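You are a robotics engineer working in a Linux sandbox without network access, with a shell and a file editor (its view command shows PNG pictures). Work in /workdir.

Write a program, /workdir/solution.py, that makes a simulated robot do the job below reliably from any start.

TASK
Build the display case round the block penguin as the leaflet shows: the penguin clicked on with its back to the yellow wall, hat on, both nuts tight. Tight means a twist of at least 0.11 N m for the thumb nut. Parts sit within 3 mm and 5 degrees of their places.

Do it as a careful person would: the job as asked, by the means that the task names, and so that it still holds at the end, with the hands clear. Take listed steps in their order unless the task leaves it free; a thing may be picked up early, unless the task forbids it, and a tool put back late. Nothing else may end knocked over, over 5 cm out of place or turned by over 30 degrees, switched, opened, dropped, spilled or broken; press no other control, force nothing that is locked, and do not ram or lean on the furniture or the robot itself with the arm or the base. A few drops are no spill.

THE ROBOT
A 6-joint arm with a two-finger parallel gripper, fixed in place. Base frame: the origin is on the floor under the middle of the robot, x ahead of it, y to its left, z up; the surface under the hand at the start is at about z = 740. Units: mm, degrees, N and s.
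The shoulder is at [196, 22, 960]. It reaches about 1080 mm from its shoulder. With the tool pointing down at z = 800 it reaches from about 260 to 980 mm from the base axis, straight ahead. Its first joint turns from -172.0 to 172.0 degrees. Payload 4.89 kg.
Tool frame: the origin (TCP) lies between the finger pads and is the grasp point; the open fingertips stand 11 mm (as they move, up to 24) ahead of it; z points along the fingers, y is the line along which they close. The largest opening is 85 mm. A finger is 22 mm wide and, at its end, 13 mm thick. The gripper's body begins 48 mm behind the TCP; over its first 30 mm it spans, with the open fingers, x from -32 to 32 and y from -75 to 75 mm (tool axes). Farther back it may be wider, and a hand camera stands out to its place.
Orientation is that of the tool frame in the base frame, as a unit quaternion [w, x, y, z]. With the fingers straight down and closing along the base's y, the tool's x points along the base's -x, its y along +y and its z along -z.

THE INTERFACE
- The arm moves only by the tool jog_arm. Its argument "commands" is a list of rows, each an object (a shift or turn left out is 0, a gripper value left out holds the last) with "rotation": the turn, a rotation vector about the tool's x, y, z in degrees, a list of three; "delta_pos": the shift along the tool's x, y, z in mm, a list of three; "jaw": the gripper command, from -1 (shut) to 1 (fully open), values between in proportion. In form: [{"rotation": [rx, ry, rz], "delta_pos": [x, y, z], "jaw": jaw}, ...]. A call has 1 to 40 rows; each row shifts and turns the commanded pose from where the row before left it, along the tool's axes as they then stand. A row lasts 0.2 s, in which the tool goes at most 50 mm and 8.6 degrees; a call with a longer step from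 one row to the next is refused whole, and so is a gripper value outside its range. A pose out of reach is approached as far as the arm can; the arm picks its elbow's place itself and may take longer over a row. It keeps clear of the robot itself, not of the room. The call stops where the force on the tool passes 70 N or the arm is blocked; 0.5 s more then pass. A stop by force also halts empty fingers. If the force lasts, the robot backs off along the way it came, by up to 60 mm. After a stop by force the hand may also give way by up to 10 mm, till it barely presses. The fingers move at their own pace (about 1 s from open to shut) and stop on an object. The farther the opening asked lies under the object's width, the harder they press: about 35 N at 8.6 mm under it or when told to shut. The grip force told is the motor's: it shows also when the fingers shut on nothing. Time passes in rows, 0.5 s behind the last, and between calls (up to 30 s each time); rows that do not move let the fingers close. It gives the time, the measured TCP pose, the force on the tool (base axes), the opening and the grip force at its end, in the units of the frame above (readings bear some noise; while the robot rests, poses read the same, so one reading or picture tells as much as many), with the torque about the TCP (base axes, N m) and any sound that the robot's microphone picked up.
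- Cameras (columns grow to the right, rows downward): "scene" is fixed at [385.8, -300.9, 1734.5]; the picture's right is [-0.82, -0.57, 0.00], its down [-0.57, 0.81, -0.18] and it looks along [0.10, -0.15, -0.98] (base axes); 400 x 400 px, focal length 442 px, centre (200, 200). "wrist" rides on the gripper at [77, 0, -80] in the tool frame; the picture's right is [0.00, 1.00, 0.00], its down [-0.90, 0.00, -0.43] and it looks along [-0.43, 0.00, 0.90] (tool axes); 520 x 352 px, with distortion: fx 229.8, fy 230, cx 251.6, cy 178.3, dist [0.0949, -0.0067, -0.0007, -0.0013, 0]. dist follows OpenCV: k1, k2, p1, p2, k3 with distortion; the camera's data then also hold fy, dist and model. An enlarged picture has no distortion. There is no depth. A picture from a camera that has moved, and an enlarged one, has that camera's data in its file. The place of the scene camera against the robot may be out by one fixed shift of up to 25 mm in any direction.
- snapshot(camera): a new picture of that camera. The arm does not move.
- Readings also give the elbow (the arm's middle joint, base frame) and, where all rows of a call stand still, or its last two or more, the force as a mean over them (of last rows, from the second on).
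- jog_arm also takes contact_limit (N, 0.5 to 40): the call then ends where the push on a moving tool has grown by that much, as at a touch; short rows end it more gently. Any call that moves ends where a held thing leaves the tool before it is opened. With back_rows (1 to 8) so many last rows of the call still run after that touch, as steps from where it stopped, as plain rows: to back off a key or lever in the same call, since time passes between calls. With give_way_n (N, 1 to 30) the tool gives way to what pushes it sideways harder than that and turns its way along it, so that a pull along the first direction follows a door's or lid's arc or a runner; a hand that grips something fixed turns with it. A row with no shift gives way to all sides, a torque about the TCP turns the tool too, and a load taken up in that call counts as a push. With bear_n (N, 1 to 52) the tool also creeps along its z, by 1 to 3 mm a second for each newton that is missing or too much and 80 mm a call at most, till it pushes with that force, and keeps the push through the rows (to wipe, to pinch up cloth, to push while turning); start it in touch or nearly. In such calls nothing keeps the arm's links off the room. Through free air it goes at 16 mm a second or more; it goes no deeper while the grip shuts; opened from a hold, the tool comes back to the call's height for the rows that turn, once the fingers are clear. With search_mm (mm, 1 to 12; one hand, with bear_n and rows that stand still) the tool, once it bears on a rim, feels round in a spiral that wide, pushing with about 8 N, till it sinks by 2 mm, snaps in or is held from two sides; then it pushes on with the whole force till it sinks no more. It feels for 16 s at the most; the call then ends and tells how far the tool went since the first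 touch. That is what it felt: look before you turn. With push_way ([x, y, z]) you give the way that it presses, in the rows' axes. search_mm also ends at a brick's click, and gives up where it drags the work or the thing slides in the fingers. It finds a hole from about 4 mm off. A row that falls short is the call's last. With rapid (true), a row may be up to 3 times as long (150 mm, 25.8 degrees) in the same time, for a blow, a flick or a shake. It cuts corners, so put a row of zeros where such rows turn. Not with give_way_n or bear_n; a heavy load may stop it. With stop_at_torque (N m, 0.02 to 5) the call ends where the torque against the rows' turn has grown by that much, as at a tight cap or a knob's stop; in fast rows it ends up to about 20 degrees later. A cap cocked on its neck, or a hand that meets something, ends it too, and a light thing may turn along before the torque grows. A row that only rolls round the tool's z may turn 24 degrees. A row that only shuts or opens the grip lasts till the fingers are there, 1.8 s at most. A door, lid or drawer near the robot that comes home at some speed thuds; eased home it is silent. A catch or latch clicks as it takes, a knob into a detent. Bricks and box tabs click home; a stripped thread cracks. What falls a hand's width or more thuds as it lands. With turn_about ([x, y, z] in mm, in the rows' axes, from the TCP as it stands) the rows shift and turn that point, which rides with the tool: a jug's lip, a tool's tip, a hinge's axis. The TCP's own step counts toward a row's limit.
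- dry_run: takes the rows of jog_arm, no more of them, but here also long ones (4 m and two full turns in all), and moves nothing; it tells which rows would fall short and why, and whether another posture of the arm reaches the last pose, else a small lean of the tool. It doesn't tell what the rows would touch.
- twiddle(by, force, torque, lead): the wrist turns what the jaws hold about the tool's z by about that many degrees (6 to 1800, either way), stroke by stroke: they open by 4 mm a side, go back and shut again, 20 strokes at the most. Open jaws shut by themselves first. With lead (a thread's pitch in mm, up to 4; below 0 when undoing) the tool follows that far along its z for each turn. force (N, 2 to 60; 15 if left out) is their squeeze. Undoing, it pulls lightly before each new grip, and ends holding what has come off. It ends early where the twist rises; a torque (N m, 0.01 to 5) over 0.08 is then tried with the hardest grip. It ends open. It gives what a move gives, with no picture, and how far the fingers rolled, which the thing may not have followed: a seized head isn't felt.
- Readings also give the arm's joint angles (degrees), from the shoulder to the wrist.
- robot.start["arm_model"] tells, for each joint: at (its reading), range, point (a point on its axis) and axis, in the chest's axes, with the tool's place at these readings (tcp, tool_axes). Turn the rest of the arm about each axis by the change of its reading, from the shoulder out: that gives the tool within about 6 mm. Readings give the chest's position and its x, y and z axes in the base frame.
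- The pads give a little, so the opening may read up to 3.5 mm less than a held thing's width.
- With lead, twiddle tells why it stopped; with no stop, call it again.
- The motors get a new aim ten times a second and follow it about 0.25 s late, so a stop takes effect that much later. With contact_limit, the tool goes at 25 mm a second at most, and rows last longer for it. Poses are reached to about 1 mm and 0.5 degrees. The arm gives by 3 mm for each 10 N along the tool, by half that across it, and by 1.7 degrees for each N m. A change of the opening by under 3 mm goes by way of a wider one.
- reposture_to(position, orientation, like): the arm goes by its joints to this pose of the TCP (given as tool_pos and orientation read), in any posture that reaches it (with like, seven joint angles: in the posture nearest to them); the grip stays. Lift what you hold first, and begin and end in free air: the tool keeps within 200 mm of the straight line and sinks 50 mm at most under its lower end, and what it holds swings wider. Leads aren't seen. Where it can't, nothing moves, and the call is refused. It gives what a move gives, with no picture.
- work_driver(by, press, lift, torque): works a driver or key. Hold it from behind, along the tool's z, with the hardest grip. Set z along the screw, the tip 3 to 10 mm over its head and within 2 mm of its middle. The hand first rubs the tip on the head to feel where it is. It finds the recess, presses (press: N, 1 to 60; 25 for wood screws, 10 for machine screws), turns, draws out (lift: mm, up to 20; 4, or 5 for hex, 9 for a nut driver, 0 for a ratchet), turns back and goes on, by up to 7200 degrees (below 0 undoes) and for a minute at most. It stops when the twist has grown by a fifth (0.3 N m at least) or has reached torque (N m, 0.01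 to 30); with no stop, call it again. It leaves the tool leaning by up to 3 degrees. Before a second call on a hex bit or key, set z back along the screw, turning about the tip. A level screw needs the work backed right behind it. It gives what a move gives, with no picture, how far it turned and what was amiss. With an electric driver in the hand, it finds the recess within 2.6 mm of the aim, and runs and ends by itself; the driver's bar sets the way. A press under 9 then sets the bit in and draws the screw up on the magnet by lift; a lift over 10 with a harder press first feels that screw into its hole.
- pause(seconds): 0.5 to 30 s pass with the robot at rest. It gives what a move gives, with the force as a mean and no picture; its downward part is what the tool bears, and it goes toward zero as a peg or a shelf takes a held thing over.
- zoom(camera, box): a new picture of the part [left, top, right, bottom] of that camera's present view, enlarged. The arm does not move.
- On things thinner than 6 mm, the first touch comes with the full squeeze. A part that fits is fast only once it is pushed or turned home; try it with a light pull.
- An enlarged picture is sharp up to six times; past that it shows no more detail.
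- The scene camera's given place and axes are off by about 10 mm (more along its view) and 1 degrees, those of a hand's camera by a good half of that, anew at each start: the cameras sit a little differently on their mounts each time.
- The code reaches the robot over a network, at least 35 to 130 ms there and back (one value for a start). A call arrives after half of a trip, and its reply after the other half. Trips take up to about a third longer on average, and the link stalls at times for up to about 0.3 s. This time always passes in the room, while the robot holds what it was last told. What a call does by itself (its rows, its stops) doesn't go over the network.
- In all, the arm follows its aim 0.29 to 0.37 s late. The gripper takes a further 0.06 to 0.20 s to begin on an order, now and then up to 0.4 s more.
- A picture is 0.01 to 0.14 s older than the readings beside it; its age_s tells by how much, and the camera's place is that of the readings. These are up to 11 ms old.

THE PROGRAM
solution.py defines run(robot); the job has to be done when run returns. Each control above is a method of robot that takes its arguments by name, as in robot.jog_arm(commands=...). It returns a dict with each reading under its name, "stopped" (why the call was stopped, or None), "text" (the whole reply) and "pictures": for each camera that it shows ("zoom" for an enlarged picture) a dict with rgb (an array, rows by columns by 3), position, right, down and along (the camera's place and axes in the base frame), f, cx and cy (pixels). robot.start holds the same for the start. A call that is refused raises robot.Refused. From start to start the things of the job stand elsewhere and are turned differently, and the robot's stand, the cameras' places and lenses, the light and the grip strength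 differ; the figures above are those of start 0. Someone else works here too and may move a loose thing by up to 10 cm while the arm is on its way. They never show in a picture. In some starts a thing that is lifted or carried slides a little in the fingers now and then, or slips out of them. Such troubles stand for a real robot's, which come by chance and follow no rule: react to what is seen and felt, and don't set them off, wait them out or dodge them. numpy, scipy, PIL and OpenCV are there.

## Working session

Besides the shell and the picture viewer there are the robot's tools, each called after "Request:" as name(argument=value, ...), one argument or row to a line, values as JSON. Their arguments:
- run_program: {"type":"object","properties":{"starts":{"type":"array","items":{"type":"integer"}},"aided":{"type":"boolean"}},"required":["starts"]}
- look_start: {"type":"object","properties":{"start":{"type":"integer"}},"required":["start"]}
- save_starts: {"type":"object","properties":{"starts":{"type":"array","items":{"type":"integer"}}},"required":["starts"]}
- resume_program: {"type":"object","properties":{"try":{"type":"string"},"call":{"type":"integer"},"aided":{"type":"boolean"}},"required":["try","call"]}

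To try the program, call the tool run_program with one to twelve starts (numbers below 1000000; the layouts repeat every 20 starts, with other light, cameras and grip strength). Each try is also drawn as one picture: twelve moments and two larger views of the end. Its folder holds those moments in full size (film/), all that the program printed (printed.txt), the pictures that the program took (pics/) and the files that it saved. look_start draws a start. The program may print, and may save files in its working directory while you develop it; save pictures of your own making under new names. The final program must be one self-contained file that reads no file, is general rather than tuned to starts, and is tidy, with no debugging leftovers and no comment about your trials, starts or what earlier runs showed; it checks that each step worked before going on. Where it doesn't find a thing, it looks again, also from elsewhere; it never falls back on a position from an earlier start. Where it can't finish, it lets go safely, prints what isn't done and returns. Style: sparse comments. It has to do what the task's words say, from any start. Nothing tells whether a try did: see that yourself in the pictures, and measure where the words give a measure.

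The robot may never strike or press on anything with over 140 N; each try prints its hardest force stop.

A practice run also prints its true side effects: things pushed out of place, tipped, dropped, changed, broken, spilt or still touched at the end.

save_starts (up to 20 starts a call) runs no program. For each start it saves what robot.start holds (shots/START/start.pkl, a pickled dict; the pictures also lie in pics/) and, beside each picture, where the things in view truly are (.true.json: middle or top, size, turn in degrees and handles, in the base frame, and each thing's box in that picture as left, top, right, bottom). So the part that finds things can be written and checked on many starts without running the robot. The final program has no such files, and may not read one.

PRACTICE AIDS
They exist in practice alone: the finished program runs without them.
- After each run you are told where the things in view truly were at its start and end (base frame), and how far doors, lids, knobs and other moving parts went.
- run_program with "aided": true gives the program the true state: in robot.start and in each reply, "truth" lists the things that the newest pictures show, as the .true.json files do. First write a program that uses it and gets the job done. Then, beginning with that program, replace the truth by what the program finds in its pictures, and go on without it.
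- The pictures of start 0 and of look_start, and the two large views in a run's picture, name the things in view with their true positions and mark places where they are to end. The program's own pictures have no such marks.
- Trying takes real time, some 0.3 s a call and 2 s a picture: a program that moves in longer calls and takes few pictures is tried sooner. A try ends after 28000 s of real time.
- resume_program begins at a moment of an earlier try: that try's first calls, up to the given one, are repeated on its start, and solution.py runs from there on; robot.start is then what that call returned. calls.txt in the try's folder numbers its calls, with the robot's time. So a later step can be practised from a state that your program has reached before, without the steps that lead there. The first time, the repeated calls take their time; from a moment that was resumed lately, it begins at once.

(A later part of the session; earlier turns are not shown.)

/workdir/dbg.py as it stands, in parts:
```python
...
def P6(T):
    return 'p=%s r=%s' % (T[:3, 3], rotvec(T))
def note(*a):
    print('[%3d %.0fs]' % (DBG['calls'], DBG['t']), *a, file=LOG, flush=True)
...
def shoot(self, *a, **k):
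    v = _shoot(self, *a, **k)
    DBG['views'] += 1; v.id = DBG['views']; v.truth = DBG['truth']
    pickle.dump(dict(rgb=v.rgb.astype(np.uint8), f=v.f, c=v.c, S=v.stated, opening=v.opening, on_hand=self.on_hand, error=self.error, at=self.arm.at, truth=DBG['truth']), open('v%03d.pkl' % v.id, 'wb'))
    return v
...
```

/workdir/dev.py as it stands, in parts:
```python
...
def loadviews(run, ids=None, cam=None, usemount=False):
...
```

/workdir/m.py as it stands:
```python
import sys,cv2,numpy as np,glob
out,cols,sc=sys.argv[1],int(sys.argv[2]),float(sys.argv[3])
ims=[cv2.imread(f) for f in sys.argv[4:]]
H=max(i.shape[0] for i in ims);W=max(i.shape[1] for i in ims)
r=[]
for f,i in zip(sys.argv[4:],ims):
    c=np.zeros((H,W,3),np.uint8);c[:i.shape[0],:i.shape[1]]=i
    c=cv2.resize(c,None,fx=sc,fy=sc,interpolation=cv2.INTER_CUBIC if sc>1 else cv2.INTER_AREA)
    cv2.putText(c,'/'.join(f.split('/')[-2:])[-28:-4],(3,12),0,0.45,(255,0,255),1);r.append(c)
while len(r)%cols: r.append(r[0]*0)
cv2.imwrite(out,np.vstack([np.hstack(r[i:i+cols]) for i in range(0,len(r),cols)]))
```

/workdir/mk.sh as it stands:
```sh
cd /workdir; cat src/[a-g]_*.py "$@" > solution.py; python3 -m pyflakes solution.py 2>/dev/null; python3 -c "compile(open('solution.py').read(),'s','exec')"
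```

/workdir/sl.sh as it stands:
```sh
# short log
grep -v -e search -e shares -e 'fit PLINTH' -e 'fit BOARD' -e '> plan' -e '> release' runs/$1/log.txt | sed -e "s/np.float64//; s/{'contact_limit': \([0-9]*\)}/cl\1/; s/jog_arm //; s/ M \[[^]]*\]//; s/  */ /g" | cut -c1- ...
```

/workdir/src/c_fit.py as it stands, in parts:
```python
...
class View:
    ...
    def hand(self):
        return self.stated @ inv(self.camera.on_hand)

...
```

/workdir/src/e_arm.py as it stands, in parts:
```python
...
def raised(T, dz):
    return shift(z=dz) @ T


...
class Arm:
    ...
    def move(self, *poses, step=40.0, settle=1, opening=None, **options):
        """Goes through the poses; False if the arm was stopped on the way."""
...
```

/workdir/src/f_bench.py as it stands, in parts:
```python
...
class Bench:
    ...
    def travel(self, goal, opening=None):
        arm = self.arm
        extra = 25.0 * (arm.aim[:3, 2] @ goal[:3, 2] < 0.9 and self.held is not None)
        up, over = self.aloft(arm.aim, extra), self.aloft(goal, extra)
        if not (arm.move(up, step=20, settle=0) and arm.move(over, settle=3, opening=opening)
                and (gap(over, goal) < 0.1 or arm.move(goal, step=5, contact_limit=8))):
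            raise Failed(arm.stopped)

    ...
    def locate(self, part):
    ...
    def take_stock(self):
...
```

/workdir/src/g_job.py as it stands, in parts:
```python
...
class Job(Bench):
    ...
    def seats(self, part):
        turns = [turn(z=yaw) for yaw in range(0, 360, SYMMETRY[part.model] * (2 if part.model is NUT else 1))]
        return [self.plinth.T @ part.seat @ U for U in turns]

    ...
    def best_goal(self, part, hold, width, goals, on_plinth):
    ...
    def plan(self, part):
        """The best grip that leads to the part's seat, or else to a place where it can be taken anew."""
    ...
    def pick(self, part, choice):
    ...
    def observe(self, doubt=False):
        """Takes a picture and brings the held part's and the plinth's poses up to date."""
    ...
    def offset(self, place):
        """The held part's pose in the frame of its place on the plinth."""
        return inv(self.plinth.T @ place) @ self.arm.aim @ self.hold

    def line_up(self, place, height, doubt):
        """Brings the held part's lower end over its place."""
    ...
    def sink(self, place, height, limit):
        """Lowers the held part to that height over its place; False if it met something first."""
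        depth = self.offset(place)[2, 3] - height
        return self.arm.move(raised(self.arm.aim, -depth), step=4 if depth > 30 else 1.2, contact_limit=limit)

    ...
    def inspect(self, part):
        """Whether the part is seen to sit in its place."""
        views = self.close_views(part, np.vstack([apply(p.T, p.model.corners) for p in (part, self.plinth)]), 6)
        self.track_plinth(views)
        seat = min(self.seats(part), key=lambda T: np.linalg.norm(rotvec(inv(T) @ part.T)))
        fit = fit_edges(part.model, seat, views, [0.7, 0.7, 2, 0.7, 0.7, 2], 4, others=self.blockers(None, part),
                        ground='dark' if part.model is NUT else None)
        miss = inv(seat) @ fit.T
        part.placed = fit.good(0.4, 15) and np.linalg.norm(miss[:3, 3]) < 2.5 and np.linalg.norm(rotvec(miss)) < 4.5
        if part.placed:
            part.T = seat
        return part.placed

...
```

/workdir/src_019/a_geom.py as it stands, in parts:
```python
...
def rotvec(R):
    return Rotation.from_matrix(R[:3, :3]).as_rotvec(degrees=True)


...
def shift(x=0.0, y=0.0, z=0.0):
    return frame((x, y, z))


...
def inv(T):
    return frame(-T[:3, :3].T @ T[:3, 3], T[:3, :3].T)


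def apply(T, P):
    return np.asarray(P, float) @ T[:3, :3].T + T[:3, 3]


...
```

```bash
cd /workdir && sed -i 's/part.placed = fit.good(0.4, 15) and np.linalg.norm(miss\[:3, 3\]) < 2.5 and np.linalg.norm(rotvec(miss)) < 4.5/part.placed = bool(fit.good(0.4, 15) and gap(seat, fit.T) < 2.5 and np.linalg.norm(rotvec(miss)) < 4.5)/' src/g_job.py && sh sl.sh 020_start21 170 | awk '/pick penguin/,/pick left post/' | head -70; sh sl.sh 020_start27 200 | awk '/pick right pane/,/insert front pane/' | head -30
```

```text
[ 39 101s] > pick penguin
[ 41 113s] {} -> None [625.6, -513.4, 945.6] F [-0.05, -0.04, -0.01] w 50.7 0.1 
[ 43 118s] f016 fit PENGUIN v [14] 0.73 n190 d [-0. -0.2 -0. -0. -0. -0. ] at [ 627.9 -513.8 746.3] yaw -21.2 tilt 0.0 ERR [-0.6 0.5 -1.9] low -1.7 yaw -0 tilt 0
[ 45 124s] {} -> None [629.9, -514.6, 816.2] F [-0.09, 0.08, -0.14] w 32.1 26.0 
[ 46 124s] f017 fit PENGUIN v [15] 0.80 n141 d [-0.1 -0.8 -0.1 -0.2 0.1 0.1] at [ 629.1 -515.1 746.2] yaw -21.1 tilt 0.0 ERR [-0.4 0.2 -2. ] low -1.8 yaw -0 tilt 0
[ 47 126s] > insert penguin
[ 51 134s] f018 check_hold PENGUIN v [16] 0.82 n144 d [-0. -0. -0.3 -0. 0. 0.1] at [ 465.2 -386.5 877.6] yaw -55.1 tilt 0.3 ERR [-0.9 0.2 -1.6] low -1.5 yaw -0 tilt 0
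[ 53 144s] f020 check_hold PENGUIN v [17] 0.90 n89 d [-0. -0. -0. -0. -0. 0.] at [ 465.5 -386.9 785.4] yaw -55.6 tilt 0.5 ERR [-0.6 0.1 -1.9] low -1.8 yaw 0 tilt 0
[ 55 147s] f022 check_hold PENGUIN v [18] 0.95 n88 d [-0. -0. -0.1 -0. -0. 0. ] at [ 467.2 -386.2 783.7] yaw -55.6 tilt 0.3 ERR [-1.2 0.4 -2.6] low -2.5 yaw 0 tilt 0
[ 56 150s] cl8 -> TOUCH [469.3, -387.0, 850.7] F [0.4, -0.2, 0.8] w 32.1 25.6 
[ 59 153s] f024 check_hold PENGUIN v [19] 0.91 n83 d [-0. -0. 0.1 0. 0. 0. ] at [ 465. -384.4 783. ] yaw -55.1 tilt 0.3 ERR [-1.1 0.2 -2.3] low -2.1 yaw -0 tilt 0
[ 61 156s] f026 check_hold PENGUIN v [20] 0.91 n86 d [ 0. -0. -0.1 -0. -0. 0. ] at [ 466.3 -386.3 783.3] yaw -55.6 tilt 0.3 ERR [-1.1 0.4 -1.9] low -1.8 yaw 0 tilt 0
[ 62 160s] cl8 -> TOUCH [468.2, -387.1, 849.3] F [-1.7, 0.0, 0.5] w 32.1 25.8 
[ 65 163s] f028 check_hold PENGUIN v [21] 0.94 n87 d [ 0. -0. -0. -0. -0. 0.] at [ 466.9 -387. 784.1] yaw -55.6 tilt 0.4 ERR [-1.4 0. -2.1] low -2.1 yaw 0 tilt 0
[ 67 166s] f030 check_hold PENGUIN v [22] 0.99 n85 d [ 0. 0.4 -0.1 0.4 -0. 0. ] at [ 468.3 -385.8 782.8] yaw -55.5 tilt 0.5 ERR [-1.2 0.7 -2.4] low -2.4 yaw 0 tilt 0
[ 69 169s] f032 check_hold PENGUIN v [23] 1.00 n90 d [-0. -0. -0. -0. -0. 0.] at [ 466.9 -387.4 783.4] yaw -55.5 tilt 0.2 ERR [-1.3 0.5 -1.9] low -1.7 yaw 1 tilt 0
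[ 70 171s] cl8 -> TOUCH [469.2, -387.5, 850.5] F [-0.4, 0.2, 0.5] w 32.1 26.2 
[ 73 174s] f034 check_hold PENGUIN v [24] 0.95 n82 d [ 0. -0. 0. -0. 0. -0.] at [ 466.6 -383.7 783.6] yaw -55.5 tilt 0.4 ERR [-0.6 0.9 -2.6] low -2.5 yaw 0 tilt 0
[ 75 177s] f036 check_hold PENGUIN v [25] 0.94 n82 d [-0. -0. 0. -0. 0. -0.] at [ 466.3 -384.2 783.6] yaw -55.5 tilt 0.4 ERR [-1.2 0.7 -1.7] low -1.6 yaw 1 tilt 0
[ 77 180s] f038 check_hold PENGUIN v [26] 0.90 n82 d [ 0. -0. -0. -0. 0. -0.] at [ 465.7 -386.2 783.3] yaw -55.5 tilt 0.3 ERR [-1.5 0.7 -1.9] low -1.8 yaw 0 tilt 0
[ 79 186s] cl12 -> TOUCH [467.5, -386.4, 841.3] F [0.2, -0.6, 0.6] w 32.1 25.3 {'heard': 'snap'}
[ 79 186s] < insert cpu 15.5
[ 80 188s] {} -> None [467.5, -386.4, 841.4] F [0.13, -0.22, 0.0] w 44.6 0.1 
[ 81 191s] > inspect penguin
[ 83 195s] {} -> None [452.6, -390.5, 947.6] F [0.05, -0.06, 0.2] w 85.0 0.0 
[ 87 202s] f041 fit PENGUIN v [27, 28] 0.84 n538 d [-0.2 -0.4 1.8 -0.2 0.2 0. ] at [ 466.5 -386. 772. ] yaw -55.6 tilt 0.3 ERR [-0.6 0.7 -1.3] low -1.2 yaw 0 tilt 0
[ 87 202s] placed True
[ 87 202s] > examine hat
[ 93 211s] f042 measure HAT v [29, 30] 0.25 n116 d [ 1.2 1.6 -1.3 1. 1.6 -1.2] at [ 587.5 -635.6 741.9] yaw 62.8 tilt 1.9 ERR [ 1.8 0.6 -3.1] low 1.2 yaw 23 tilt 22
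[ 93 211s] f043 measure HAT v [29, 30] 0.73 n319 d [ 0.9 6.4 3.2 21.4 -3.9 -22.8] at [ 582.3 -631.9 745.2] yaw 39.8 tilt 22.0 ERR [-0.5 1. -0.7] low -1.6 yaw -0 tilt 22
[ 93 211s] < examine cpu 4.5
[ 93 211s] grasp merit 9.8 open 51 at [ 0. 8. 27.] lean 8
[ 93 211s] > pick hat
[ 95 219s] {} -> None [572.9, -616.5, 948.8] F [0.0, 0.43, 0.44] w 51.0 0.0 
[ 97 226s] f044 fit HAT v [31] 0.64 n150 d [ 0.2 0.1 -0. -0. 0.1 0.3] at [ 582.4 -631.7 745.2] yaw 40.1 tilt 22.0 ERR [-0.4 1.2 -0.7] low -1.6 yaw 0 tilt 22
[ 99 231s] {} -> None [583.8, -631.0, 773.3] F [0.1, 0.14, 0.27] w 32.2 25.7 
[100 231s] f045 fit HAT v [32] 0.63 n85 d [-0.1 -0.4 0.1 -0. -0. -0. ] at [ 582.8 -631.3 745.3] yaw 40.3 tilt 22.4 ERR [-0.9 1.5 -0.6] low -1.6 yaw -1 tilt 21
[101 234s] > insert hat
[105 243s] f046 check_hold HAT v [33] 0.76 n102 d [ 0.1 0. 0. -0. -0. -0. ] at [ 466.7 -385.9 872.1] yaw -55.6 tilt 0.2 ERR [-0.3 1.2 -0.9] low 0.0 yaw -1 tilt 3
[107 248s] f048 check_hold HAT v [34] 0.79 n107 d [ 0.1 0. -0.1 -0. -0. -0.1] at [ 467.6 -386.1 849.7] yaw -55.7 tilt 0.3 ERR [-0.4 1. -1.3] low -0.4 yaw -1 tilt 2
[109 251s] f050 check_hold HAT v [35] 0.80 n107 d [ 0. 0. 0. -0. -0. -0.1] at [ 466.3 -385.8 849.5] yaw -55.7 tilt 0.3 ERR [ 0.3 1.2 -1.5] low -0.6 yaw -1 tilt 2
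[111 257s] cl12 -> TOUCH [476.1, -380.5, 863.8] F [-0.6, -0.5, 0.7] w 31.7 25.3 {'heard': 'snap'}
[111 257s] < insert cpu 4.6
[112 259s] {} -> None [476.1, -379.4, 864.0] F [0.1, -0.18, 0.25] w 44.4 0.1 
[113 261s] > inspect hat
[115 264s] {} -> None [482.6, -374.8, 952.4] F [0.13, 0.1, 0.1] w 84.7 0.2 
[119 268s] f053 fit HAT v [36, 37] 0.85 n401 d [ 0.4 0.5 2.5 -0. -0. 1.1] at [ 467.3 -385.7 838.6] yaw -54.4 tilt 0.0 ERR [ 0.3 1.3 -0.4] low -0.4 yaw 1 tilt 0
[119 268s] placed False
[119 268s] > examine hat
[125 276s] f054 measure HAT v [38, 39] 0.62 n291 d [-0.6 0.2 1. -0.1 -0.5 0.9] at [ 467.5 -385.6 839.1] yaw -54.6 tilt 0.4 ERR [0.4 1.3 0.1] low -0.0 yaw 0 tilt 0
[125 276s] f055 measure HAT v [38, 39] 0.65 n307 d [ 0.4 -0. -0.6 1.1 -3.3 0.6] at [ 467.7 -385.9 838.4] yaw -54.0 tilt 3.5 ERR [ 0. 1.4 -0.6] low -1.9 yaw 1 tilt 0
[125 276s] grasp merit 12.1 open 51 at [ 0. 0. 27.] lean 0
[125 276s] > pick hat
[127 286s] {} -> None [464.9, -384.7, 946.2] F [0.24, -0.11, -0.07] w 50.5 0.2 
[129 288s] f056 fit HAT v [40] 0.58 n136 d [ 0.3 -1.2 0. -0. -0. -0.4] at [ 466.9 -386.8 838.4] yaw -54.4 tilt 3.5 ERR [-0.7 0.5 -0.6] low -1.9 yaw 1 tilt 0
[131 293s] {} -> None [465.9, -386.4, 865.8] F [-2.11, 2.4, 0.73] w 32.4 33.5 
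[132 293s] f057 fit HAT v [41] 0.58 n108 d [ 0.5 -0.7 -0. -0. 0. -0.1] at [ 466.9 -387.6 838.9] yaw -54.7 tilt 3.2 ERR [-0.7 -0.3 -0.2] low -1.4 yaw 0 tilt 0
[133 296s] cl15 -> None [463.5, -386.8, 892.9] F [-1.1, 0.0, 0.2] w 32.4 33.0 {'heard': 'pop'}
[133 296s] > insert hat
[137 306s] f058 check_hold HAT v [42] 0.66 n123 d [-0.3 0. -0. -0. 0. -0.1] at [ 467.9 -385.9 872. ] yaw 124.3 tilt 0.7 ERR [ 0.8 1.3 -0. ] low 0.8 yaw 0 tilt 4
[139 312s] f060 check_hold HAT v [43] 0.74 n136 d [-0. -0. -0. -0. 0. -0.1] at [ 465.3 -386.5 849.8] yaw 124.7 tilt 0.1 ERR [ 0.3 1.5 -0.2] low 0.7 yaw -0 tilt 3
[141 315s] f062 check_hold HAT v [44] 0.70 n129 d [-0. 0. -0. -0. 0. -0.1] at [ 466.2 -385.3 849.6] yaw 124.1 tilt 0.5 ERR [ 0.2 1.6 -0.4] low 0.4 yaw 0 tilt 3
[142 320s] cl8 -> None [466.7, -386.8, 866.5] F [3.3, 2.2, 4.4] w 32.4 26.3 
[143 322s] cl12 -> TOUCH [467.4, -386.6, 865.2] F [1.5, 0.3, 0.4] w 31.9 25.8 {'heard': 'snap'}
[143 322s] < insert cpu 6.6
[144 324s] {} -> None [466.5, -386.8, 865.3] F [0.08, 0.14, 0.1] w 44.2 0.0 
[145 326s] > inspect hat
[147 330s] {} -> None [451.2, -396.0, 953.0] F [0.15, 0.07, 0.02] w 85.2 0.0 
[151 334s] f065 fit HAT v [45, 46] 0.80 n378 d [ 0.1 0.6 1.7 0.1 -0. -1.3] at [ 466. -386.2 837.8] yaw 123.1 tilt 0.1 ERR [-1. 0.8 -1.2] low -1.2 yaw -1 tilt 0
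[151 334s] placed True
[203 466s] > pick right pane
[205 474s] {} -> None [559.0, -167.8, 945.3] F [0.14, 0.13, 0.31] w 20.9 0.1 
[207 478s] f070 fit PANE v [58] 0.99 n143 d [ 0.2 -0.2 -0. 0. -0. 0. ] at [ 555.3 -165.4 746.7] yaw -136.9 tilt 1.8 ERR [ 0.5 0.7 -0.8] low -1.4 yaw 0 tilt 2
[209 483s] {} -> None [556.0, -167.9, 843.4] F [0.01, 0.04, -0.1] w 2.6 17.4 
[210 483s] f071 fit PANE v [59] 0.91 n96 d [-0.2 -0.3 0. -0. -0. 0. ] at [ 554.7 -164.2 746.5] yaw -136.9 tilt 1.8 ERR [-0.1 0.7 -1. ] low -1.7 yaw 0 tilt 2
[211 486s] > insert right pane
[212 488s] {} -> stopped in row 7: the held thing left the tool; the commanded pose is now the measured one [557.6, -168.2, 960.5] F [0.4, -0.5, -0.3] w 0.0 18.1 
[212 488s] < FAILED insert stopped in row 7: the held thing left the tool; the commanded pose is now the measured one
[212 488s] > recover right pane
[214 493s] {} -> None [609.8, -206.4, 999.7] F [0.02, -0.01, 0.06] w 85.2 0.1 
[221 500s] > survey right pane
[221 500s] plinth [ 422. -308. 747.] -123 0 ERR [-0.5 0.2 -0.7] low -1.4 yaw 1 tilt 0
[221 500s] lid [ 364. -516. 746.] 44 0 ERR [-1.1 -2.6 -1.6] low -2.1 yaw 2 tilt 0
[221 500s] left nut [ 548. -364. 748.] -14 0 ERR [ 0.1 -1. -0.4] low -0.4 yaw -2 tilt 0
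[221 500s] right nut [ 687. -250. 744.] 4 0 ERR [ 2.8 -0.4 -3.5] low -3.6 yaw -2 tilt 0
[221 500s] < survey cpu 7.6
[221 500s] > examine right pane
[227 518s] f072 measure PANE v [63, 64] 0.39 n114 d [-4.7 1. 1.5 1. 5. 4.7] at [ 410.4 -264.6 748.2] yaw 46.7 tilt 5.1 ERR [-32.9 6.8 -19.5] low -23.3 yaw 81 tilt 0
[227 518s] f073 measure PANE v [63, 64] 0.47 n136 d [-6.6 4.9 -1.7 2.1 4.6 3.4] at [ 402.2 -266.1 747.2] yaw 50.3 tilt 10.1 ERR [-37.2 7.1 -21.1] low -27.5 yaw 84 tilt 0
[227 518s] < examine cpu 4.4
[236 533s] > survey right pane
[236 533s] plinth [ 422. -308. 747.] -123 0 ERR [-0.5 0.2 -0.7] low -1.4 yaw 1 tilt 0
[236 533s] lid [ 364. -516. 746.] 44 0 ERR [-1.1 -2.6 -1.6] low -2.1 yaw 2 tilt 0
[236 533s] left nut [ 548. -364. 748.] -14 0 ERR [ 0.1 -1. -0.4] low -0.4 yaw -2 tilt 0
[236 533s] right nut [ 687. -250. 744.] 4 0 ERR [ 2.8 -0.4 -3.5] low -3.6 yaw -2 tilt 0
[236 533s] < survey cpu 7.9
[236 533s] > examine right pane
[242 550s] f074 measure PANE v [68, 69] 0.94 n300 d [-2.6 -4.8 -0.1 -3.8 0.2 -0.6] at [ 556.1 -165.9 746.7] yaw 43.0 tilt 3.8 ERR [-0.1 -0.4 -0.9] low -1.5 yaw -0 tilt 4
[242 550s] grasp merit 11.3 open 21 at [ 0. 0. 96.] lean 0
[242 550s] > pick right pane
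```

```bash
cd /workdir && grep -A45 'pick penguin' runs/020_start22/log.txt | grep -v shares | sed -e "s/np.float64//; s/{'contact_limit': \([0-9]*\)}/cl\1/; s/jog_arm //; s/ M \[[^]]*\]//; s/  */ /g" | cut -c1-170; ls runs/020_start22/ | head -60 | tr '\n' ' '
```

```text
[ 39 104s] > pick penguin
[ 41 114s] {} -> None [616.8, -555.1, 947.3] F [-0.35, -0.1, -0.34] w 51.2 0.0 
[ 43 118s] f016 fit PENGUIN v [14] 0.65 n221 d [ 0.1 -0.2 0. 0. 0. -0.5] at [ 618.4 -554.8 747.4] yaw 115.3 tilt 0.0 ERR [ 0. 0.9 -0.8] low -0.6 yaw -1 tilt 0
[ 45 124s] {} -> None [617.3, -554.6, 817.3] F [-0.15, 0.06, 0.02] w 32.1 27.4 
[ 46 124s] f017 fit PENGUIN v [15] 0.70 n191 d [-0.3 -0.4 -0.1 0.1 0.3 0.1] at [ 617.7 -554.1 747.7] yaw 115.2 tilt 0.2 ERR [ 0.3 0.8 -0.6] low -0.5 yaw 0 tilt 0
[ 47 127s] > insert penguin
[ 51 136s] f018 check_hold PENGUIN v [16] 0.70 n191 d [-0. 0. -0.2 0. 0. 0. ] at [ 501.1 -394.7 879.5] yaw -134.8 tilt 0.1 ERR [-0.8 1.2 -0.7] low -0.5 yaw 0 tilt 0
[ 51 136s] f019 fit PLINTH v [16] 0.88 n368 d [-0.1 0.4 -0. 0. 0. -0.1] at [ 499.6 -393.8 746.8] yaw -134.8 tilt 0.0 ERR [-0.4 0.2 -0.5] low -1.2 yaw 0 tilt 0
[ 53 146s] f020 check_hold PENGUIN v [17] 0.72 n197 d [ 0. 0.1 0. 0. -0. 0. ] at [ 499.3 -393.9 782.1] yaw -134.8 tilt 0.1 ERR [-0.6 0.9 -0.1] low -0.9 yaw 0 tilt 0
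[ 53 146s] f021 fit PLINTH v [17] 0.88 n285 d [ 0.2 -0.2 -0. 0. 0. 0.1] at [ 499.3 -393.8 746.8] yaw -134.7 tilt 0.0 ERR [-0.7 0.2 -0.5] low -1.2 yaw 0 tilt 0
[ 54 151s] cl8 -> TOUCH [500.3, -395.2, 850.5] F [0.2, 0.2, -0.6] w 32.1 26.9 
[ 57 153s] f022 check_hold PENGUIN v [18] 0.74 n198 d [ 0.2 2.3 -0. 2.1 -0.1 0.1] at [ 502.1 -396.2 785.7] yaw -134.6 tilt 2.3 ERR [ 0.2 -0.2 -0.7] low -1.4 yaw 0 tilt 0
[ 57 153s] f023 fit PLINTH v [18] 0.85 n283 d [-0.2 0.1 -0. 0. -0. -0.1] at [ 499.5 -393.7 746.8] yaw -134.8 tilt 0.0 ERR [-0.5 0.3 -0.5] low -1.2 yaw 0 tilt 0
[ 59 157s] f024 check_hold PENGUIN v [19] 0.74 n198 d [ 0.1 0. -0. -0. -0. 0. ] at [ 499.3 -393.7 783.3] yaw -134.6 tilt 0.3 ERR [-0.5 0.3 -1. ] low 0.1 yaw 0 tilt 2
[ 59 157s] f025 fit PLINTH v [19] 0.88 n281 d [ 0. -0.2 -0. 0. 0. -0. ] at [ 499.3 -393.6 746.8] yaw -134.8 tilt 0.0 ERR [-0.7 0.4 -0.5] low -1.2 yaw 0 tilt 0
[ 60 161s] cl8 -> TOUCH [500.8, -394.7, 852.1] F [0.4, 0.0, 1.0] w 32.1 27.3 
[ 63 164s] f026 check_hold PENGUIN v [20] 0.75 n200 d [-0. 0. -0. -0. -0. -0.] at [ 498.3 -393.3 784.4] yaw -134.6 tilt 0.2 ERR [-0.4 0.4 -0.9] low 0.3 yaw 0 tilt 2
[ 63 164s] f027 fit PLINTH v [20] 0.86 n275 d [-0.1 0.2 -0. 0. 0. 0.1] at [ 499.5 -393.7 746.8] yaw -134.8 tilt 0.0 ERR [-0.5 0.3 -0.5] low -1.2 yaw 0 tilt 0
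[ 65 168s] f028 check_hold PENGUIN v [21] 0.73 n196 d [ 0. 0. -0. 0. -0. -0.] at [ 499.2 -396.2 784.4] yaw -135.1 tilt 0.5 ERR [ 0.1 -0.1 -0.9] low 0.2 yaw -0 tilt 2
[ 65 168s] f029 fit PLINTH v [21] 0.87 n280 d [-0. 0.2 0. 0. 0. -0. ] at [ 499.7 -393.8 746.8] yaw -134.8 tilt 0.0 ERR [-0.3 0.2 -0.5] low -1.2 yaw 0 tilt 0
[ 67 171s] f030 check_hold PENGUIN v [22] 0.73 n195 d [ 0. -0. -0. -0. -0. -0.] at [ 498.4 -394.5 785. ] yaw -134.6 tilt 0.2 ERR [-0.4 0.2 -1.3] low -0.1 yaw 0 tilt 2
[ 67 171s] f031 fit PLINTH v [22] 0.89 n285 d [ 0.1 -0.3 -0. 0. 0. -0. ] at [ 499.4 -393.7 746.8] yaw -134.8 tilt 0.0 ERR [-0.6 0.3 -0.5] low -1.2 yaw 0 tilt 0
[ 68 176s] cl8 -> TOUCH [499.7, -395.9, 852.1] F [-0.6, -0.3, 0.4] w 32.1 27.7 
[ 71 178s] f032 check_hold PENGUIN v [23] 0.77 n205 d [-0. -0. 0. -0. 0. -0.] at [ 499. -392.1 783.4] yaw -134.6 tilt 0.3 ERR [ 0.3 -0.4 -0.9] low -0.7 yaw 0 tilt 2
[ 71 178s] f033 fit PLINTH v [23] 0.87 n282 d [ 0.1 -0.1 -0. 0. 0. 0. ] at [ 499.3 -393.7 746.8] yaw -134.8 tilt 0.0 ERR [-0.7 0.3 -0.5] low -1.2 yaw 0 tilt 0
[ 73 182s] f034 check_hold PENGUIN v [24] 0.73 n195 d [ 0. 0. -0.1 -0. -0. 0. ] at [ 500.1 -392.1 784.2] yaw -134.6 tilt 0.2 ERR [ 0.3 -0.4 -1. ] low 0.1 yaw 0 tilt 2
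[ 73 182s] f035 fit PLINTH v [24] 0.87 n282 d [-0.1 0.1 -0. 0. 0. -0. ] at [ 499.4 -393.7 746.8] yaw -134.8 tilt 0.0 ERR [-0.6 0.3 -0.5] low -1.2 yaw 0 tilt 0
[ 75 186s] f036 check_hold PENGUIN v [25] 0.74 n197 d [-0. 0. -0. -0. -0. -0.] at [ 499.7 -392.6 784.1] yaw -135.1 tilt 0.5 ERR [-0.3 0.4 -1.2] low -0.1 yaw -0 tilt 2
[ 75 186s] f037 fit PLINTH v [25] 0.86 n276 d [-0.1 0. -0. 0. -0. 0. ] at [ 499.5 -393.6 746.8] yaw -134.8 tilt 0.0 ERR [-0.5 0.4 -0.5] low -1.2 yaw 0 tilt 0
[ 76 191s] cl8 -> TOUCH [501.1, -393.2, 851.9] F [0.2, -0.4, 0.3] w 32.1 26.3 
[ 79 194s] f038 check_hold PENGUIN v [26] 0.75 n199 d [ 0. 0. 0. 0. -0. -0.] at [ 499.6 -394.1 784.7] yaw -134.6 tilt 0.2 ERR [-0.2 -0.4 -0.6] low -0.4 yaw 0 tilt 2
[ 79 194s] f039 fit PLINTH v [26] 0.90 n289 d [ 0.2 -0.1 0. 0. 0. -0. ] at [ 499.3 -393.7 746.8] yaw -134.8 tilt 0.0 ERR [-0.7 0.3 -0.5] low -1.2 yaw 0 tilt 0
[ 81 198s] f040 check_hold PENGUIN v [27] 0.75 n200 d [ 0. 0. -0. -0. -0. 0.] at [ 500.7 -395. 784.5] yaw -135.0 tilt 0.2 ERR [ 0. -0.3 -0.8] low 0.4 yaw -0 tilt 2
[ 81 198s] f041 fit PLINTH v [27] 0.91 n294 d [-0.1 0. 0. 0. 0. 0. ] at [ 499.4 -393.7 746.8] yaw -134.8 tilt 0.0 ERR [-0.6 0.3 -0.5] low -1.2 yaw 0 tilt 0
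calls.txt f001_BOARD.jpg f002_BOARD.jpg f003_PLINTH.jpg f004_PLINTH.jpg f005_PLINTH.jpg f006_PLINTH.jpg f007_PLINTH.jpg f008_PLINTH.jpg f009_PLINTH.jpg f010_PLINTH.jpg f011_PLINTH.jpg f012_BOARD.jpg f013_BOARD.jpg f014_PENGUIN.jpg f015_PENGUIN.jpg f016_PENGUIN.jpg f017_PENGUIN.jpg f018_PENGUIN.jpg f019_PLINTH.jpg f020_PENGUIN.jpg f021_PLINTH.jpg f022_PENGUIN.jpg f023_PLINTH.jpg f024_PENGUIN.jpg f025_PLINTH.jpg f026_PENGUIN.jpg f027_PLINTH.jpg f028_PENGUIN.jpg f029_PLINTH.jpg f030_PENGUIN.jpg f031_PLINTH.jpg f032_PENGUIN.jpg f033_PLINTH.jpg f034_PENGUIN.jpg f035_PLINTH.jpg f036_PENGUIN.jpg f037_PLINTH.jpg f038_PENGUIN.jpg f039_PLINTH.jpg f040_PENGUIN.jpg f041_PLINTH.jpg f042_PENGUIN.jpg f043_PLINTH.jpg f044_PLINTH.jpg f045_PENGUIN.jpg f046_HAT.jpg f047_HAT.jpg f048_HAT.jpg f049_HAT.jpg f050_HAT.jpg f051_PLINTH.jpg f052_HAT.jpg f053_PLINTH.jpg f054_HAT.jpg f055_PLINTH.jpg f056_PLINTH.jpg f057_HAT.jpg f058_POST.jpg f059_POST.jpg 
```

```bash
cd /workdir && grep -l search_mm -r . --include=*.py --include=calls.txt --include=log.txt --include=printed.txt | head; grep -h search_mm runs/*/log.txt | cut -c1-330 | head -20; sed -n 50,60p runs/020_start22/calls.txt | cut -c1-250
```

```text
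./t1.py
./runs/007_start0/solution.py
./runs/007_start0/printed.txt
50 135.9 s jog_arm
51 136.0 s zoom
52 146.5 s jog_arm
53 146.5 s zoom
54 150.7 s jog_arm
55 152.0 s jog_arm
56 153.4 s jog_arm
57 153.5 s zoom
58 157.3 s jog_arm
59 157.4 s zoom
60 161.2 s jog_arm
```

```bash
cd /workdir && cat t1.py | head -60; cut -c1-420 runs/007_start0/printed.txt | head -40
```

```text
def truth(name):
    return [t for t in DBG['truth0'] if t['name'].endswith(name)]
class J:
    def __init__(s, robot):
        s.arm = Arm(robot); s.cam = Camera(robot, s.arm); s.robot = robot; s.placed = []
    def travel(s, goal, low=0, jaw=None):
        a = s.arm; z = 915 + low
        up = raised(a.aim, max(0, z - a.aim[2, 3])); over = raised(goal, max(0, z - goal[2, 3]))
        return a.move(up, over, goal, jaw=jaw, step=35)
    def grasp(s, T, heads, tipz, width):
        Gs = [turn(z=h) @ shift(z=tipz + tip_reach(width)) @ DOWN for h in heads]
        return min(Gs, key=lambda G: abs(s.arm.wrist_angle(T @ G)))
    def pick(s, model, T, G, width, sigma, lift, others=()):
        a = s.arm
        s.travel(T @ G @ shift(z=-45), 25, jaw=width + 20)
        v = s.cam.shoot(apply(T, model.corners))
        T = fit_edges(model, T, [v], sigma, 4, others=others).T
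        a.move(T @ G @ shift(z=-10), T @ G, step=10)
        note('at grasp', P6(inv(T @ G) @ a.at))
        a.grip(0); note('grip', a.opening, a.squeeze, a.force)
        H = inv(a.at) @ T
        a.move(raised(a.aim, lift), step=10); note('lifted', a.opening, a.force)
        return s.inhand(model, H)[0]
    def inhand(s, model, H, extra=np.zeros((0, 3)), ground='board', others=()):
        v = s.cam.shoot(np.vstack([apply(s.arm.at @ H, model.corners), extra]))
        f = fit_edges(model, v.hand @ H, [v], [2, .7, 1.5, 1, 3, 1.5], 3, inv(H) @ shift(z=12), ground=ground, others=others)
        H = inv(v.hand) @ f.T; note('H', P6(H @ DOWN))
        return H, v
    def align(s, H, goal):
        a = s.arm
        a.move(goal @ inv(H), step=10)
        note('align', P6(inv(goal) @ a.at @ H))
    def hover(s, model, H, local, entry, syms=(0,)):
        a = s.arm
        local = min([local @ turn(z=k) for k in syms], key=lambda L: abs(a.wrist_angle(s.P @ L @ inv(H))))
        s.travel(raised(s.P @ local, entry + 8) @ inv(H), H[2, 3])
        H, v = s.inhand(model, H, apply(s.P, PLINTH.corners) if model is PENGUIN else apply(s.P @ local, [[-20, -20, entry - 20], [20, 20, entry - 20]]), None)
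        fit_edges(PLINTH, s.P, [v], [1, 1, 0, 0, 0, 1], 1.5, others=[(model, v.hand @ H)] + s.placed)
        goal = s.P @ local
        s.align(H, raised(goal, entry + 2))
        return H, goal
    def lower(s, H, goal, over, limit, step=4):
        a = s.arm
        a.move(raised(goal, -over) @ inv(H), step=step, contact_limit=limit)
        note('lowered', P6(inv(goal) @ a.at @ H), a.force)
        return (inv(goal) @ a.at @ H)[2, 3]
    def release(s, model, H, goal, width, lift=40):
        a = s.arm
        a.move(raised(a.aim, max(0, a.force[2] * 0.25)), step=3); note('eased', a.force)
        a.grip(width + 12); a.move(raised(a.aim, lift), step=15)
        v = s.cam.shoot(apply(goal, model.corners))
        f = fit_edges(model, goal, [v], [1, 1, 2, 1, 1, 2], 3, others=[(PLINTH, s.P)] + s.placed, ground=None)
        s.placed.append((model, goal))
def run(robot):
    DBG['truth0'] = robot.start['truth']
    j = J(robot); a = j.arm; cam = j.cam
    def T0(t, z=None): return frame([*t['centre'][:2], t['foot_top_z'][0]], rot([0, 0, t['yaw']]))
    j.P = T0(truth('plinth')[0]); vs = []
    for h, p, d in ((-170, 0, 250), (-90, -25, 230), (-10, 10, 250), (70, -10, 230)):
[  8 18s] fit001 PLINTH views [1, 2, 3, 4] share 0.86 n 2919 d [-0.54 -0.08 -1.82 -0.    0.   -0.46] at [ 463.43 -407.34  746.18] yaw 132.54 tilt 0.00
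[  8 18s] fit002 PLINTH views [1, 2, 3, 4] share 0.85 n 2905 d [ 0.   -0.   -0.02 -0.    0.    0.  ] at [ 463.43 -407.34  746.16] yaw 132.54 tilt 0.00
[  8 18s] mount p=[ 0.37 -1.29 10.51] r=[-0.15 -0.27 -0.24]
[ 10 26s] fit003 PENGUIN views [5] share 0.63 n 214 d [ 0.27  0.83 -0.    0.    0.   -0.38] at [ 389.9  -507.86  746.16] yaw -123.38 tilt 0.00
[ 11 29s] at grasp p=[-0.41 -0.62  0.73] r=[-0.14 -0.08  0.33]
[ 12 31s] grip 31.9 34.3 [-0.03  0.05  0.06]
[ 13 32s] lifted 31.9 [-0.11  0.27 -0.54]
[ 14 32s] fit004 PENGUIN views [6] share 0.68 n 169 d [-0.06 -0.48  0.46  0.08 -0.51  0.17] at [ 390.16 -508.16  769.98] yaw -123.52 tilt 0.57
[ 14 32s] H p=[-0.07 -0.11 69.5 ] r=[-0.17 -0.51 89.84]
[ 16 38s] fit005 PENGUIN views [7] share 0.66 n 174 d [-1.13  0.07  3.96 -0.18  1.23  0.34] at [ 463.04 -408.02  783.03] yaw 132.26 tilt 1.71
[ 16 38s] H p=[ 0.04  0.14 73.45] r=[ 0.65  0.59 90.18]
[ 16 38s] fit006 PLINTH views [7] share 0.90 n 326 d [ 0.05  0.24  0.   -0.   -0.   -0.02] at [ 463.22 -407.47  746.16] yaw 132.52 tilt 0.00
[ 17 40s] align p=[-0.42  0.5  -0.7 ] r=[-0.09  0.18 -0.26]
[ 18 42s]     jog_arm {'contact_limit': 6} -> stopped in row 5: the force on the tool changed by as much as was asked; the commanded pose now lies on the row's line, as far along as the tool got [463.1, -407.4, 850.0] F [-2.0, -1.5, -0.2] M [0.21, -0.18, 0.01] w 31.9 34.3 {'heard': 'snap', 'stopped in row 5': "the force on the tool changed by as much as was asked; the commanded pose now lies on the row's line, as far
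[ 18 42s] lowered p=[-0.07  0.76  6.4 ] r=[-0.39  0.05 -0.27] [-2.  -1.5 -0.2]
[ 19 44s]     jog_arm {'contact_limit': 25} -> stopped in row 8: the force on the tool changed by as much as was asked; the commanded pose now lies on the row's line, as far along as the tool got [463.1, -407.5, 850.0] F [-4.2, -2.2, 2.6] M [0.19, -0.29, -0.01] w 31.9 34.7 {'stopped in row 8': "the force on the tool changed by as much as was asked; the commanded pose now lies on the row's line, as far along as the to
[ 19 44s] lowered p=[-0.04  1.1   6.4 ] r=[-0.18 -0.03 -0.27] [-4.2 -2.2  2.6]
[ 20 45s]     jog_arm {} -> None [463.1, -407.4, 850.0] F [-3.22, -2.18, 1.41] M [0.2, -0.26, -0.06] w 31.9 34.8 
[ 20 45s] eased [-3.22 -2.18  1.41]
[ 23 49s] fit007 PENGUIN views [8] share 0.71 n 213 d [ 0.04  1.07  0.68  0.41  0.19 -0.25] at [ 462.61 -408.04  770.84] yaw 132.29 tilt 0.46
[ 25 53s] fit008 HAT views [9] share 0.64 n 151 d [ 0.56 -0.59  0.    0.    0.   -0.43] at [ 589.67 -480.46  746.16] yaw 11.57 tilt 0.00
[ 26 55s] at grasp p=[0.66 0.57 0.83] r=[ 0.59 -0.18 -0.52]
[ 27 57s] grip 31.9 34.7 [-0.18  0.06  0.13]
[ 28 59s] lifted 31.9 [ 0.18  0.28 -0.11]
[ 29 59s] fit009 HAT views [10] share 0.59 n 110 d [ 1.25  0.12 -0.76 -0.2  -0.91  0.79] at [ 589.88 -479.76  772.29] yaw 10.82 tilt 0.93
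[ 29 59s] H p=[ 0.53 -0.03 25.28] r=[ -0.05  -1.19 -88.7 ]
[ 31 63s] fit010 HAT views [11] share 0.72 n 133 d [ 0.08  0.18  0.29  0.52  1.13 -0.82] at [ 464.05 -405.92  853.29] yaw 43.63 tilt 1.53
[ 31 63s] H p=[ 0.87  0.02 25.55] r=[ -0.52   0.1  -89.51]
[ 31 63s] fit011 PLINTH views [11] share 0.64 n 49 d [ 0.24 -0.36 -0.    0.    0.    0.  ] at [ 463.53 -406.92  746.16] yaw 132.54 tilt 0.00
[ 32 64s] align p=[ 1.04 -0.28 -0.81] r=[0.28 0.56 0.2 ]
[ 33 66s]     jog_arm {'contact_limit': 6} -> stopped in row 4: the force on the tool changed by as much as was asked; the commanded pose now lies on the row's line, as far along as the tool got [464.9, -407.3, 871.9] F [-1.1, 0.5, 1.2] M [0.02, 0.03, -0.03] w 31.9 34.8 {'stopped in row 4': "the force on the tool changed by as much as was asked; the commanded pose now lies on the row's line, as far along as the tool 
[ 33 66s] lowered p=[ 0.75 -0.15 10.19] r=[0.28 0.56 0.2 ] [-1.1  0.5  1.2]
[ 34 68s]     jog_arm {'contact_limit': 25} -> stopped in row 12: the force on the tool changed by as much as was asked; the commanded pose now lies on the row's line, as far along as the tool got [463.9, -407.4, 863.2] F [-2.7, 3.0, 0.4] M [0.11, 0.07, 0.04] w 31.9 34.2 {'heard': 'snap', 'stopped in row 12': "the force on the tool changed by as much as was asked; the commanded pose now lies on the row's line, as far
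[ 34 68s] lowered p=[0.2  0.51 1.49] r=[ 0.41 -0.01  0.2 ] [-2.7  3.   0.4]
[ 35 70s] eased [-2.69  2.04  1.27]
[ 38 73s] fit012 HAT views [12] share 0.72 n 171 d [ 0.51 -0.58  1.34  0.13 -0.06  0.61] at [ 464.2  -407.43  837.5 ] yaw 43.15 tilt 0.14
[ 40 76s] fit013 POST views [13] share 0.97 n 212 d [-0.46 -0.07  0.   -0.09  0.08 -0.64] at [ 296.28 -498.63  746.16] yaw -135.64 tilt 0.12
[ 41 78s] at grasp p=[-0.4   0.46  0.03] r=[ 0.08 -0.09  0.15]
[ 42 80s] grip 18.0 35.2 [0.37 0.11 0.05]
[ 43 82s] lifted 18.0 [ 0.13 -0.08 -0.57]
```

```bash
cd /workdir && grep -n search_mm t1.py | cut -c1-300; grep -A3 search_mm runs/007_start0/printed.txt | cut -c1-700; cat runs/020_start22/calls.txt | sed -n 1,8p; python3 - <<'EOF'
import pickle,numpy as np
from dev import *
vs=loadviews('020_start22',list(range(16,28)),usemount=True)
for v in vs:
    print(v.id, v.hand[:3,3].round(2), v.at[:3,3].round(2), rotvec(inv(vs[1].hand)@v.hand).round(2))
EOF
```

```text
92:            a.move(a.aim, settle=3, bear_n=10, search_mm=2); note('searched', P6(inv(goal) @ a.at @ H), a.reply['text'])
[109 230s]     jog_arm {'bear_n': 10, 'search_mm': 2} -> None [498.0, -378.4, 964.9] F [1.88, -2.23, 7.5] M [0.31, 0.17, -0.02] w 2.8 29.6 {'the tool went since the first touch': [0.3, -2.0, -0.7]}
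[109 230s] searched p=[-1.8   0.51 98.13] r=[-0.16 -0.53 -0.09] t: 229.7
tool_pos: [498.0, -378.4, 964.9]
orientation: [-0.025, 0.402, 0.915, 0.01]
1 2.3 s jog_arm
2 5.0 s jog_arm
3 5.1 s zoom
4 7.3 s jog_arm
5 10.8 s jog_arm
6 10.9 s zoom
7 11.8 s jog_arm
8 14.3 s jog_arm
16 [ 501.86 -395.43  949.44] [ 501.9 -395.7  949.1] [-0.01 -0.02  0.01]
17 [ 500.03 -394.62  852.01] [ 500.2 -394.7  852.1] [0. 0. 0.]
18 [ 501.38 -395.    855.6 ] [ 501.4 -395.3  855.5] [ 0.08 -0.07 -0.06]
19 [ 500.5  -394.2   853.22] [ 500.8 -394.7  853.4] [ 0.16  2.04 -0.07]
20 [ 499.63 -394.45  854.3 ] [ 499.5 -394.8  854.3] [-0.16  2.45 -0.1 ]
21 [ 499.83 -396.69  854.32] [ 499.9 -396.8  854.2] [-0.21  1.73  0.41]
22 [ 499.66 -395.55  854.91] [ 499.6 -395.8  855.2] [-0.17  2.43 -0.11]
23 [ 500.33 -393.24  853.29] [ 500.6 -393.5  853.6] [-0.16  2.45 -0.1 ]
24 [ 501.34 -393.15  854.21] [ 501.4 -393.5  854.3] [-0.17  2.44 -0.09]
25 [ 500.33 -393.09  854.12] [ 500.5 -393.6  853.9] [-0.21  1.73  0.41]
26 [ 500.76 -395.14  854.67] [ 501.3 -395.3  854.6] [-0.21  2.39 -0.12]
27 [ 501.93 -396.07  854.48] [ 502.3 -396.5  854.4] [-0.23  2.39  0.37]
```

```bash
cd /workdir && cat > t10.py <<'EOF'

def _run(robot):
    job = Job(robot); arm = job.arm
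    job.take_stock()
    part = job.parts[0]
    job.locate(part); job.pick(part, job.plan(part))
    put = job.best_goal(part, job.hold, job.width, job.seats(part), True)
    place = inv(job.plinth.T) @ put.what
    job.travel(raised(put.what, 100) @ inv(job.hold)); job.observe()
    job.line_up(place, part.entry + 8, False)
    rng = np.random.default_rng(1)
    def pose():
        return job.camera.shoot(apply(arm.at, [[0, 0, 50]])).hand
    for up in (0, 3, 6, 12):
        H = pose(); E = []
        for i in range(7):
            d = rng.normal(size=2) * 1.0
            goal = shift(*d) @ (H0 if i or up else H)
            if not (i or up): H0 = H
            arm.move(*([raised(goal, up)] if up else []), goal, step=3, settle=3)
            H = pose(); E.append(np.r_[(H - goal)[:3, 3], rotvec(inv(goal) @ H)])
        note('BACKLASH', up, '\n', np.array(E))
    for off in ((1, 0), (0, 1), (-1, 0), (0, -1), (1.6, 0), (0, -1.6), (-2.2, 0), (0, 2.2)):
        arm.move(raised(job.plinth.T @ place @ shift(*off), part.entry + 12) @ inv(job.hold), step=3, settle=0)
        job.line_up(place @ shift(*off), part.entry + 4, False)
        note('OFF', off, P6(job.offset(place)))
        ok = job.sink(place, part.entry - 4.5, 8)
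        note('   cl8', ok, P6(inv(job.plinth.T @ place) @ arm.at @ job.hold))
        if not ok:
            ok = job.sink(place, part.entry - 6, 16)
            note('   cl16', ok, P6(inv(job.plinth.T @ place) @ arm.at @ job.hold), arm.force)
        if not ok and job.offset(place)[2, 3] > part.entry - 3:
            arm.move(arm.aim, settle=3, bear_n=8, search_mm=3)
            note('   search', arm.stopped, P6(inv(job.plinth.T @ place) @ arm.at @ job.hold), arm.force, arm.heard)
        if 'snap' in arm.heard: break
        arm.move(raised(arm.aim, part.entry + 6 - job.offset(place)[2, 3]), step=3, contact_limit=15)
        job.observe(True)
EOF
sh mk.sh dbg.py t10.py
```

```text
(no output)
```

Request:
run_program(
  starts=[22],
  aided=true,
)

```text
start 22: the program ran to its end; ended at 344 s after 181 calls; force stops 0; side effects: case penguin is still touched; picture: runs/021_start22/film.png
truly, at the start (base frame, mm): case plinth middle [500.0, -394.0, 815.0], turned -135.0 degrees; corner post middle [334.0, -497.0, 798.0], turned -135.0 degrees; corner post middle [285.0, -547.0, 798.0], turned -135.0 degrees; acrylic pane middle [603.0, -214.0, 797.0], turned -135.0 degrees; acrylic pane middle [642.0, -253.0, 797.0], turned -135.0 degrees; acrylic pane middle [681.0, -292.0, 797.0], turned -135.0 degrees; case lid middle [429.0, -683.0, 761.0], turned -173.0 degrees; block penguin middle [622.0, -554.0, 786.0], turned 116.0 degrees; red bobble hat middle [558.0, -477.0, 760.0], turned 30.0 degrees; thumb nut middle [498.0, -530.0, 755.0], turned 16.0 degrees; thumb nut middle [725.0, -233.0, 755.0], turned -129.0 degrees; folded yellow t-shirt middle [188.0, -760.0, 771.0], turned -134.0 degrees; folded yellow t-shirt middle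 [197.0, -764.0, 750.0], turned -136.0 degrees; case work board middle [539.0, -433.0, 754.0], turned -135.0 degrees
truly, at the end (base frame, mm): case plinth middle [500.0, -394.0, 815.0], turned -135.0 degrees; corner post middle [334.0, -497.0, 798.0], turned -135.0 degrees; acrylic pane middle [603.0, -214.0, 797.0], turned -135.0 degrees; acrylic pane middle [642.0, -253.0, 797.0], turned -135.0 degrees; acrylic pane middle [681.0, -292.0, 797.0], turned -135.0 degrees; case lid middle [429.0, -683.0, 761.0], turned -173.0 degrees; block penguin middle [498.0, -392.0, 826.0], turned -135.0 degrees; thumb nut middle [498.0, -530.0, 755.0], turned 16.0 degrees; thumb nut middle [725.0, -233.0, 755.0], turned -129.0 degrees; case work board middle [539.0, -433.0, 754.0], turned -135.0 degrees; case leaflet middle [695.0, -749.0, 873.0], turned -130.0 degrees
cpu 114 wall 541 pics 73
```

```bash
cd /workdir && awk '/BACKLASH/{p=1} p' runs/021_start22/log.txt | grep -v -e shares -e 'fit PLINTH' -e check_hold | sed -e "s/np.float64//; s/{'contact_limit': \([0-9]*\)}/cl\1/; s/jog_arm //; s/ M \[[^]]*\]//; s/  */ /g" | cut -c1-200
```

```text
[ 70 155s] BACKLASH 0 
 [[-0.36 0.28 0.69 0. 0.01 0.01]
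 [-0.12 -0.99 -0.29 -0. -0. -0. ]
 [ 1.18 0.37 -0.43 -0. 0.02 -0. ]
 [-0.29 0.13 0.28 0. 0.02 0. ]
 [ 0.83 0.52 -0.04 0.37 -0.34 -0.01]
 [ 0.13 0.28 -0.35 0.02 0.04 -0.01]
 [-1.01 -1.42 0.56 0.02 0.03 -0. ]]
[ 85 170s] BACKLASH 3 
 [[-0.05 0.1 0.38 0.02 0.02 -0. ]
 [ 0.3 -0.19 -0.95 0.02 0.04 0.01]
 [ 1.05 0.97 -0.63 0.02 0.02 -0.01]
 [-1.25 1. -0.15 0.01 0.04 -0. ]
 [-0.06 -1.71 0.06 0.02 0.03 0.01]
 [ 0.46 1.2 1.26 0.01 0.03 0.01]
 [ 0.03 -0.07 -0.24 0.01 0.03 0. ]]
[100 188s] BACKLASH 6 
 [[-1.56 0.29 -0.14 0.01 0.03 0.01]
 [ 1.24 0.38 0.47 -0.32 -0.35 0. ]
 [ 0.11 -1.07 0.77 0.05 0.02 -0. ]
 [ 0.11 0.12 -0.72 0.05 0.01 -0.03]
 [-0.86 -1.08 0.36 0.06 0.03 -0. ]
 [ 0.59 0.57 -0.31 0.05 0.01 -0.02]
 [-1.14 0.25 0.48 0.05 0.01 0.01]]
[115 211s] BACKLASH 12 
 [[ 1.43 0.11 -1.01 0.05 0.01 -0.01]
 [-0.98 0.03 -0.07 -0.28 0.36 0.01]
 [ 0.02 0.35 0.91 0.05 -0.01 -0. ]
 [ 1.06 0.16 0.4 0.06 0. -0.01]
 [-0.29 0.07 -1.61 0.06 0.01 -0. ]
 [-0.69 -1.07 1.21 0.07 -0.01 0. ]
 [-0.71 1.12 -1.04 -0.3 -0.27 -0.02]]
[120 218s] OFF (1, 0) p=[ 0.72 -0.59 13.43] r=[-0.29 0.04 0.14]
[121 224s] cl8 True p=[-0.35 -0.33 5.24] r=[-0.06 0.41 0.15]
[126 232s] OFF (0, 1) p=[-0.26 1.28 14.33] r=[ 0.24 -0.1 -0.14]
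[127 236s] cl8 -> TOUCH [501.3, -394.1, 850.2] F [-0.6, 0.0, 0.2] w 31.8 27.8 
[127 236s] cl8 False p=[-0.69 1.47 9.6 ] r=[ 0.1 -0.12 -0.16]
[128 238s] cl16 True p=[-0. 0.85 3.8 ] r=[-0. -0.16 -0.16] [-1.2 1.1 -1.4]
[137 254s] OFF (-1, 0) p=[-1.14 -0.14 12.87] r=[-0.13 0.2 -0.13]
[138 258s] cl8 -> TOUCH [500.9, -393.7, 850.8] F [0.7, -0.1, -1.0] w 31.8 27.8 
[138 258s] cl8 False p=[-1.33 0.91 10.15] r=[-0.17 0.23 -0.07]
[139 261s] cl16 True p=[-0.29 0.75 5.24] r=[-0.13 0.13 -0.07] [-0.3 -0.8 0.8]
[144 268s] OFF (0, -1) p=[ 0.28 -1.45 13.66] r=[ 0.25 -0.17 -0.12]
[145 273s] cl8 True p=[-0.56 0.84 4.14] r=[ 0.56 -0.36 -0.09]
[150 280s] OFF (1.6, 0) p=[ 1.33 0.26 12.65] r=[-0.1 0.15 -0.08]
[151 284s] cl8 -> TOUCH [499.5, -396.5, 851.3] F [0.2, -0.6, 1.6] w 31.8 26.9 
[151 284s] cl8 False p=[ 1.76 1.73 10.62] r=[-0.14 0.18 -0.11]
[152 286s] cl16 -> None [498.9, -396.3, 851.4] F [0.5, 0.5, 14.9] w 31.8 27.4 
[152 286s] cl16 True p=[ 1.65 1.76 10.73] r=[ 0.35 0.5 -0.06] [ 0.5 0.5 14.9]
[161 301s] OFF (0, -1.6) p=[ 0.56 -1.79 13.59] r=[ 1.01 -0.58 0.02]
[162 306s] cl8 True p=[0.53 0.8 4.79] r=[ 1.5 -0.19 0.03]
[167 314s] OFF (-2.2, 0) p=[-1.63 0.15 14.5 ] r=[-0.19 0.19 0.08]
[168 318s] cl8 True p=[-0.38 0.48 4.3 ] r=[-0.14 -0.16 0.13]
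[177 335s] OFF (0, 2.2) p=[ 0.32 1.84 13.86] r=[ 0.2 -0.18 -0.36]
[178 341s] cl8 -> TOUCH [501.4, -394.6, 850.1] F [-0.7, 0.2, 0.7] w 31.8 27.4 
[178 341s] cl8 False p=[-0.55 1.74 9.34] r=[-0.19 -0.11 -0.43]
[179 342s] cl16 True p=[0.29 1.34 4.24] r=[-0.34 -0.05 -0.28] [-0.7 -0.1 -0.8]
```

```bash
cd /workdir && python3 m.py v/a.png 2 0.9 runs/020_start22/f015_PENGUIN.jpg runs/020_start22/f020_PENGUIN.jpg runs/020_start21/f015_PENGUIN.jpg runs/020_start27/f015_PENGUIN.jpg && python3 -c "
import cv2;print(cv2.imread('/workdir/v/a.png').shape)"
```

```text
(954, 1404, 3)
```

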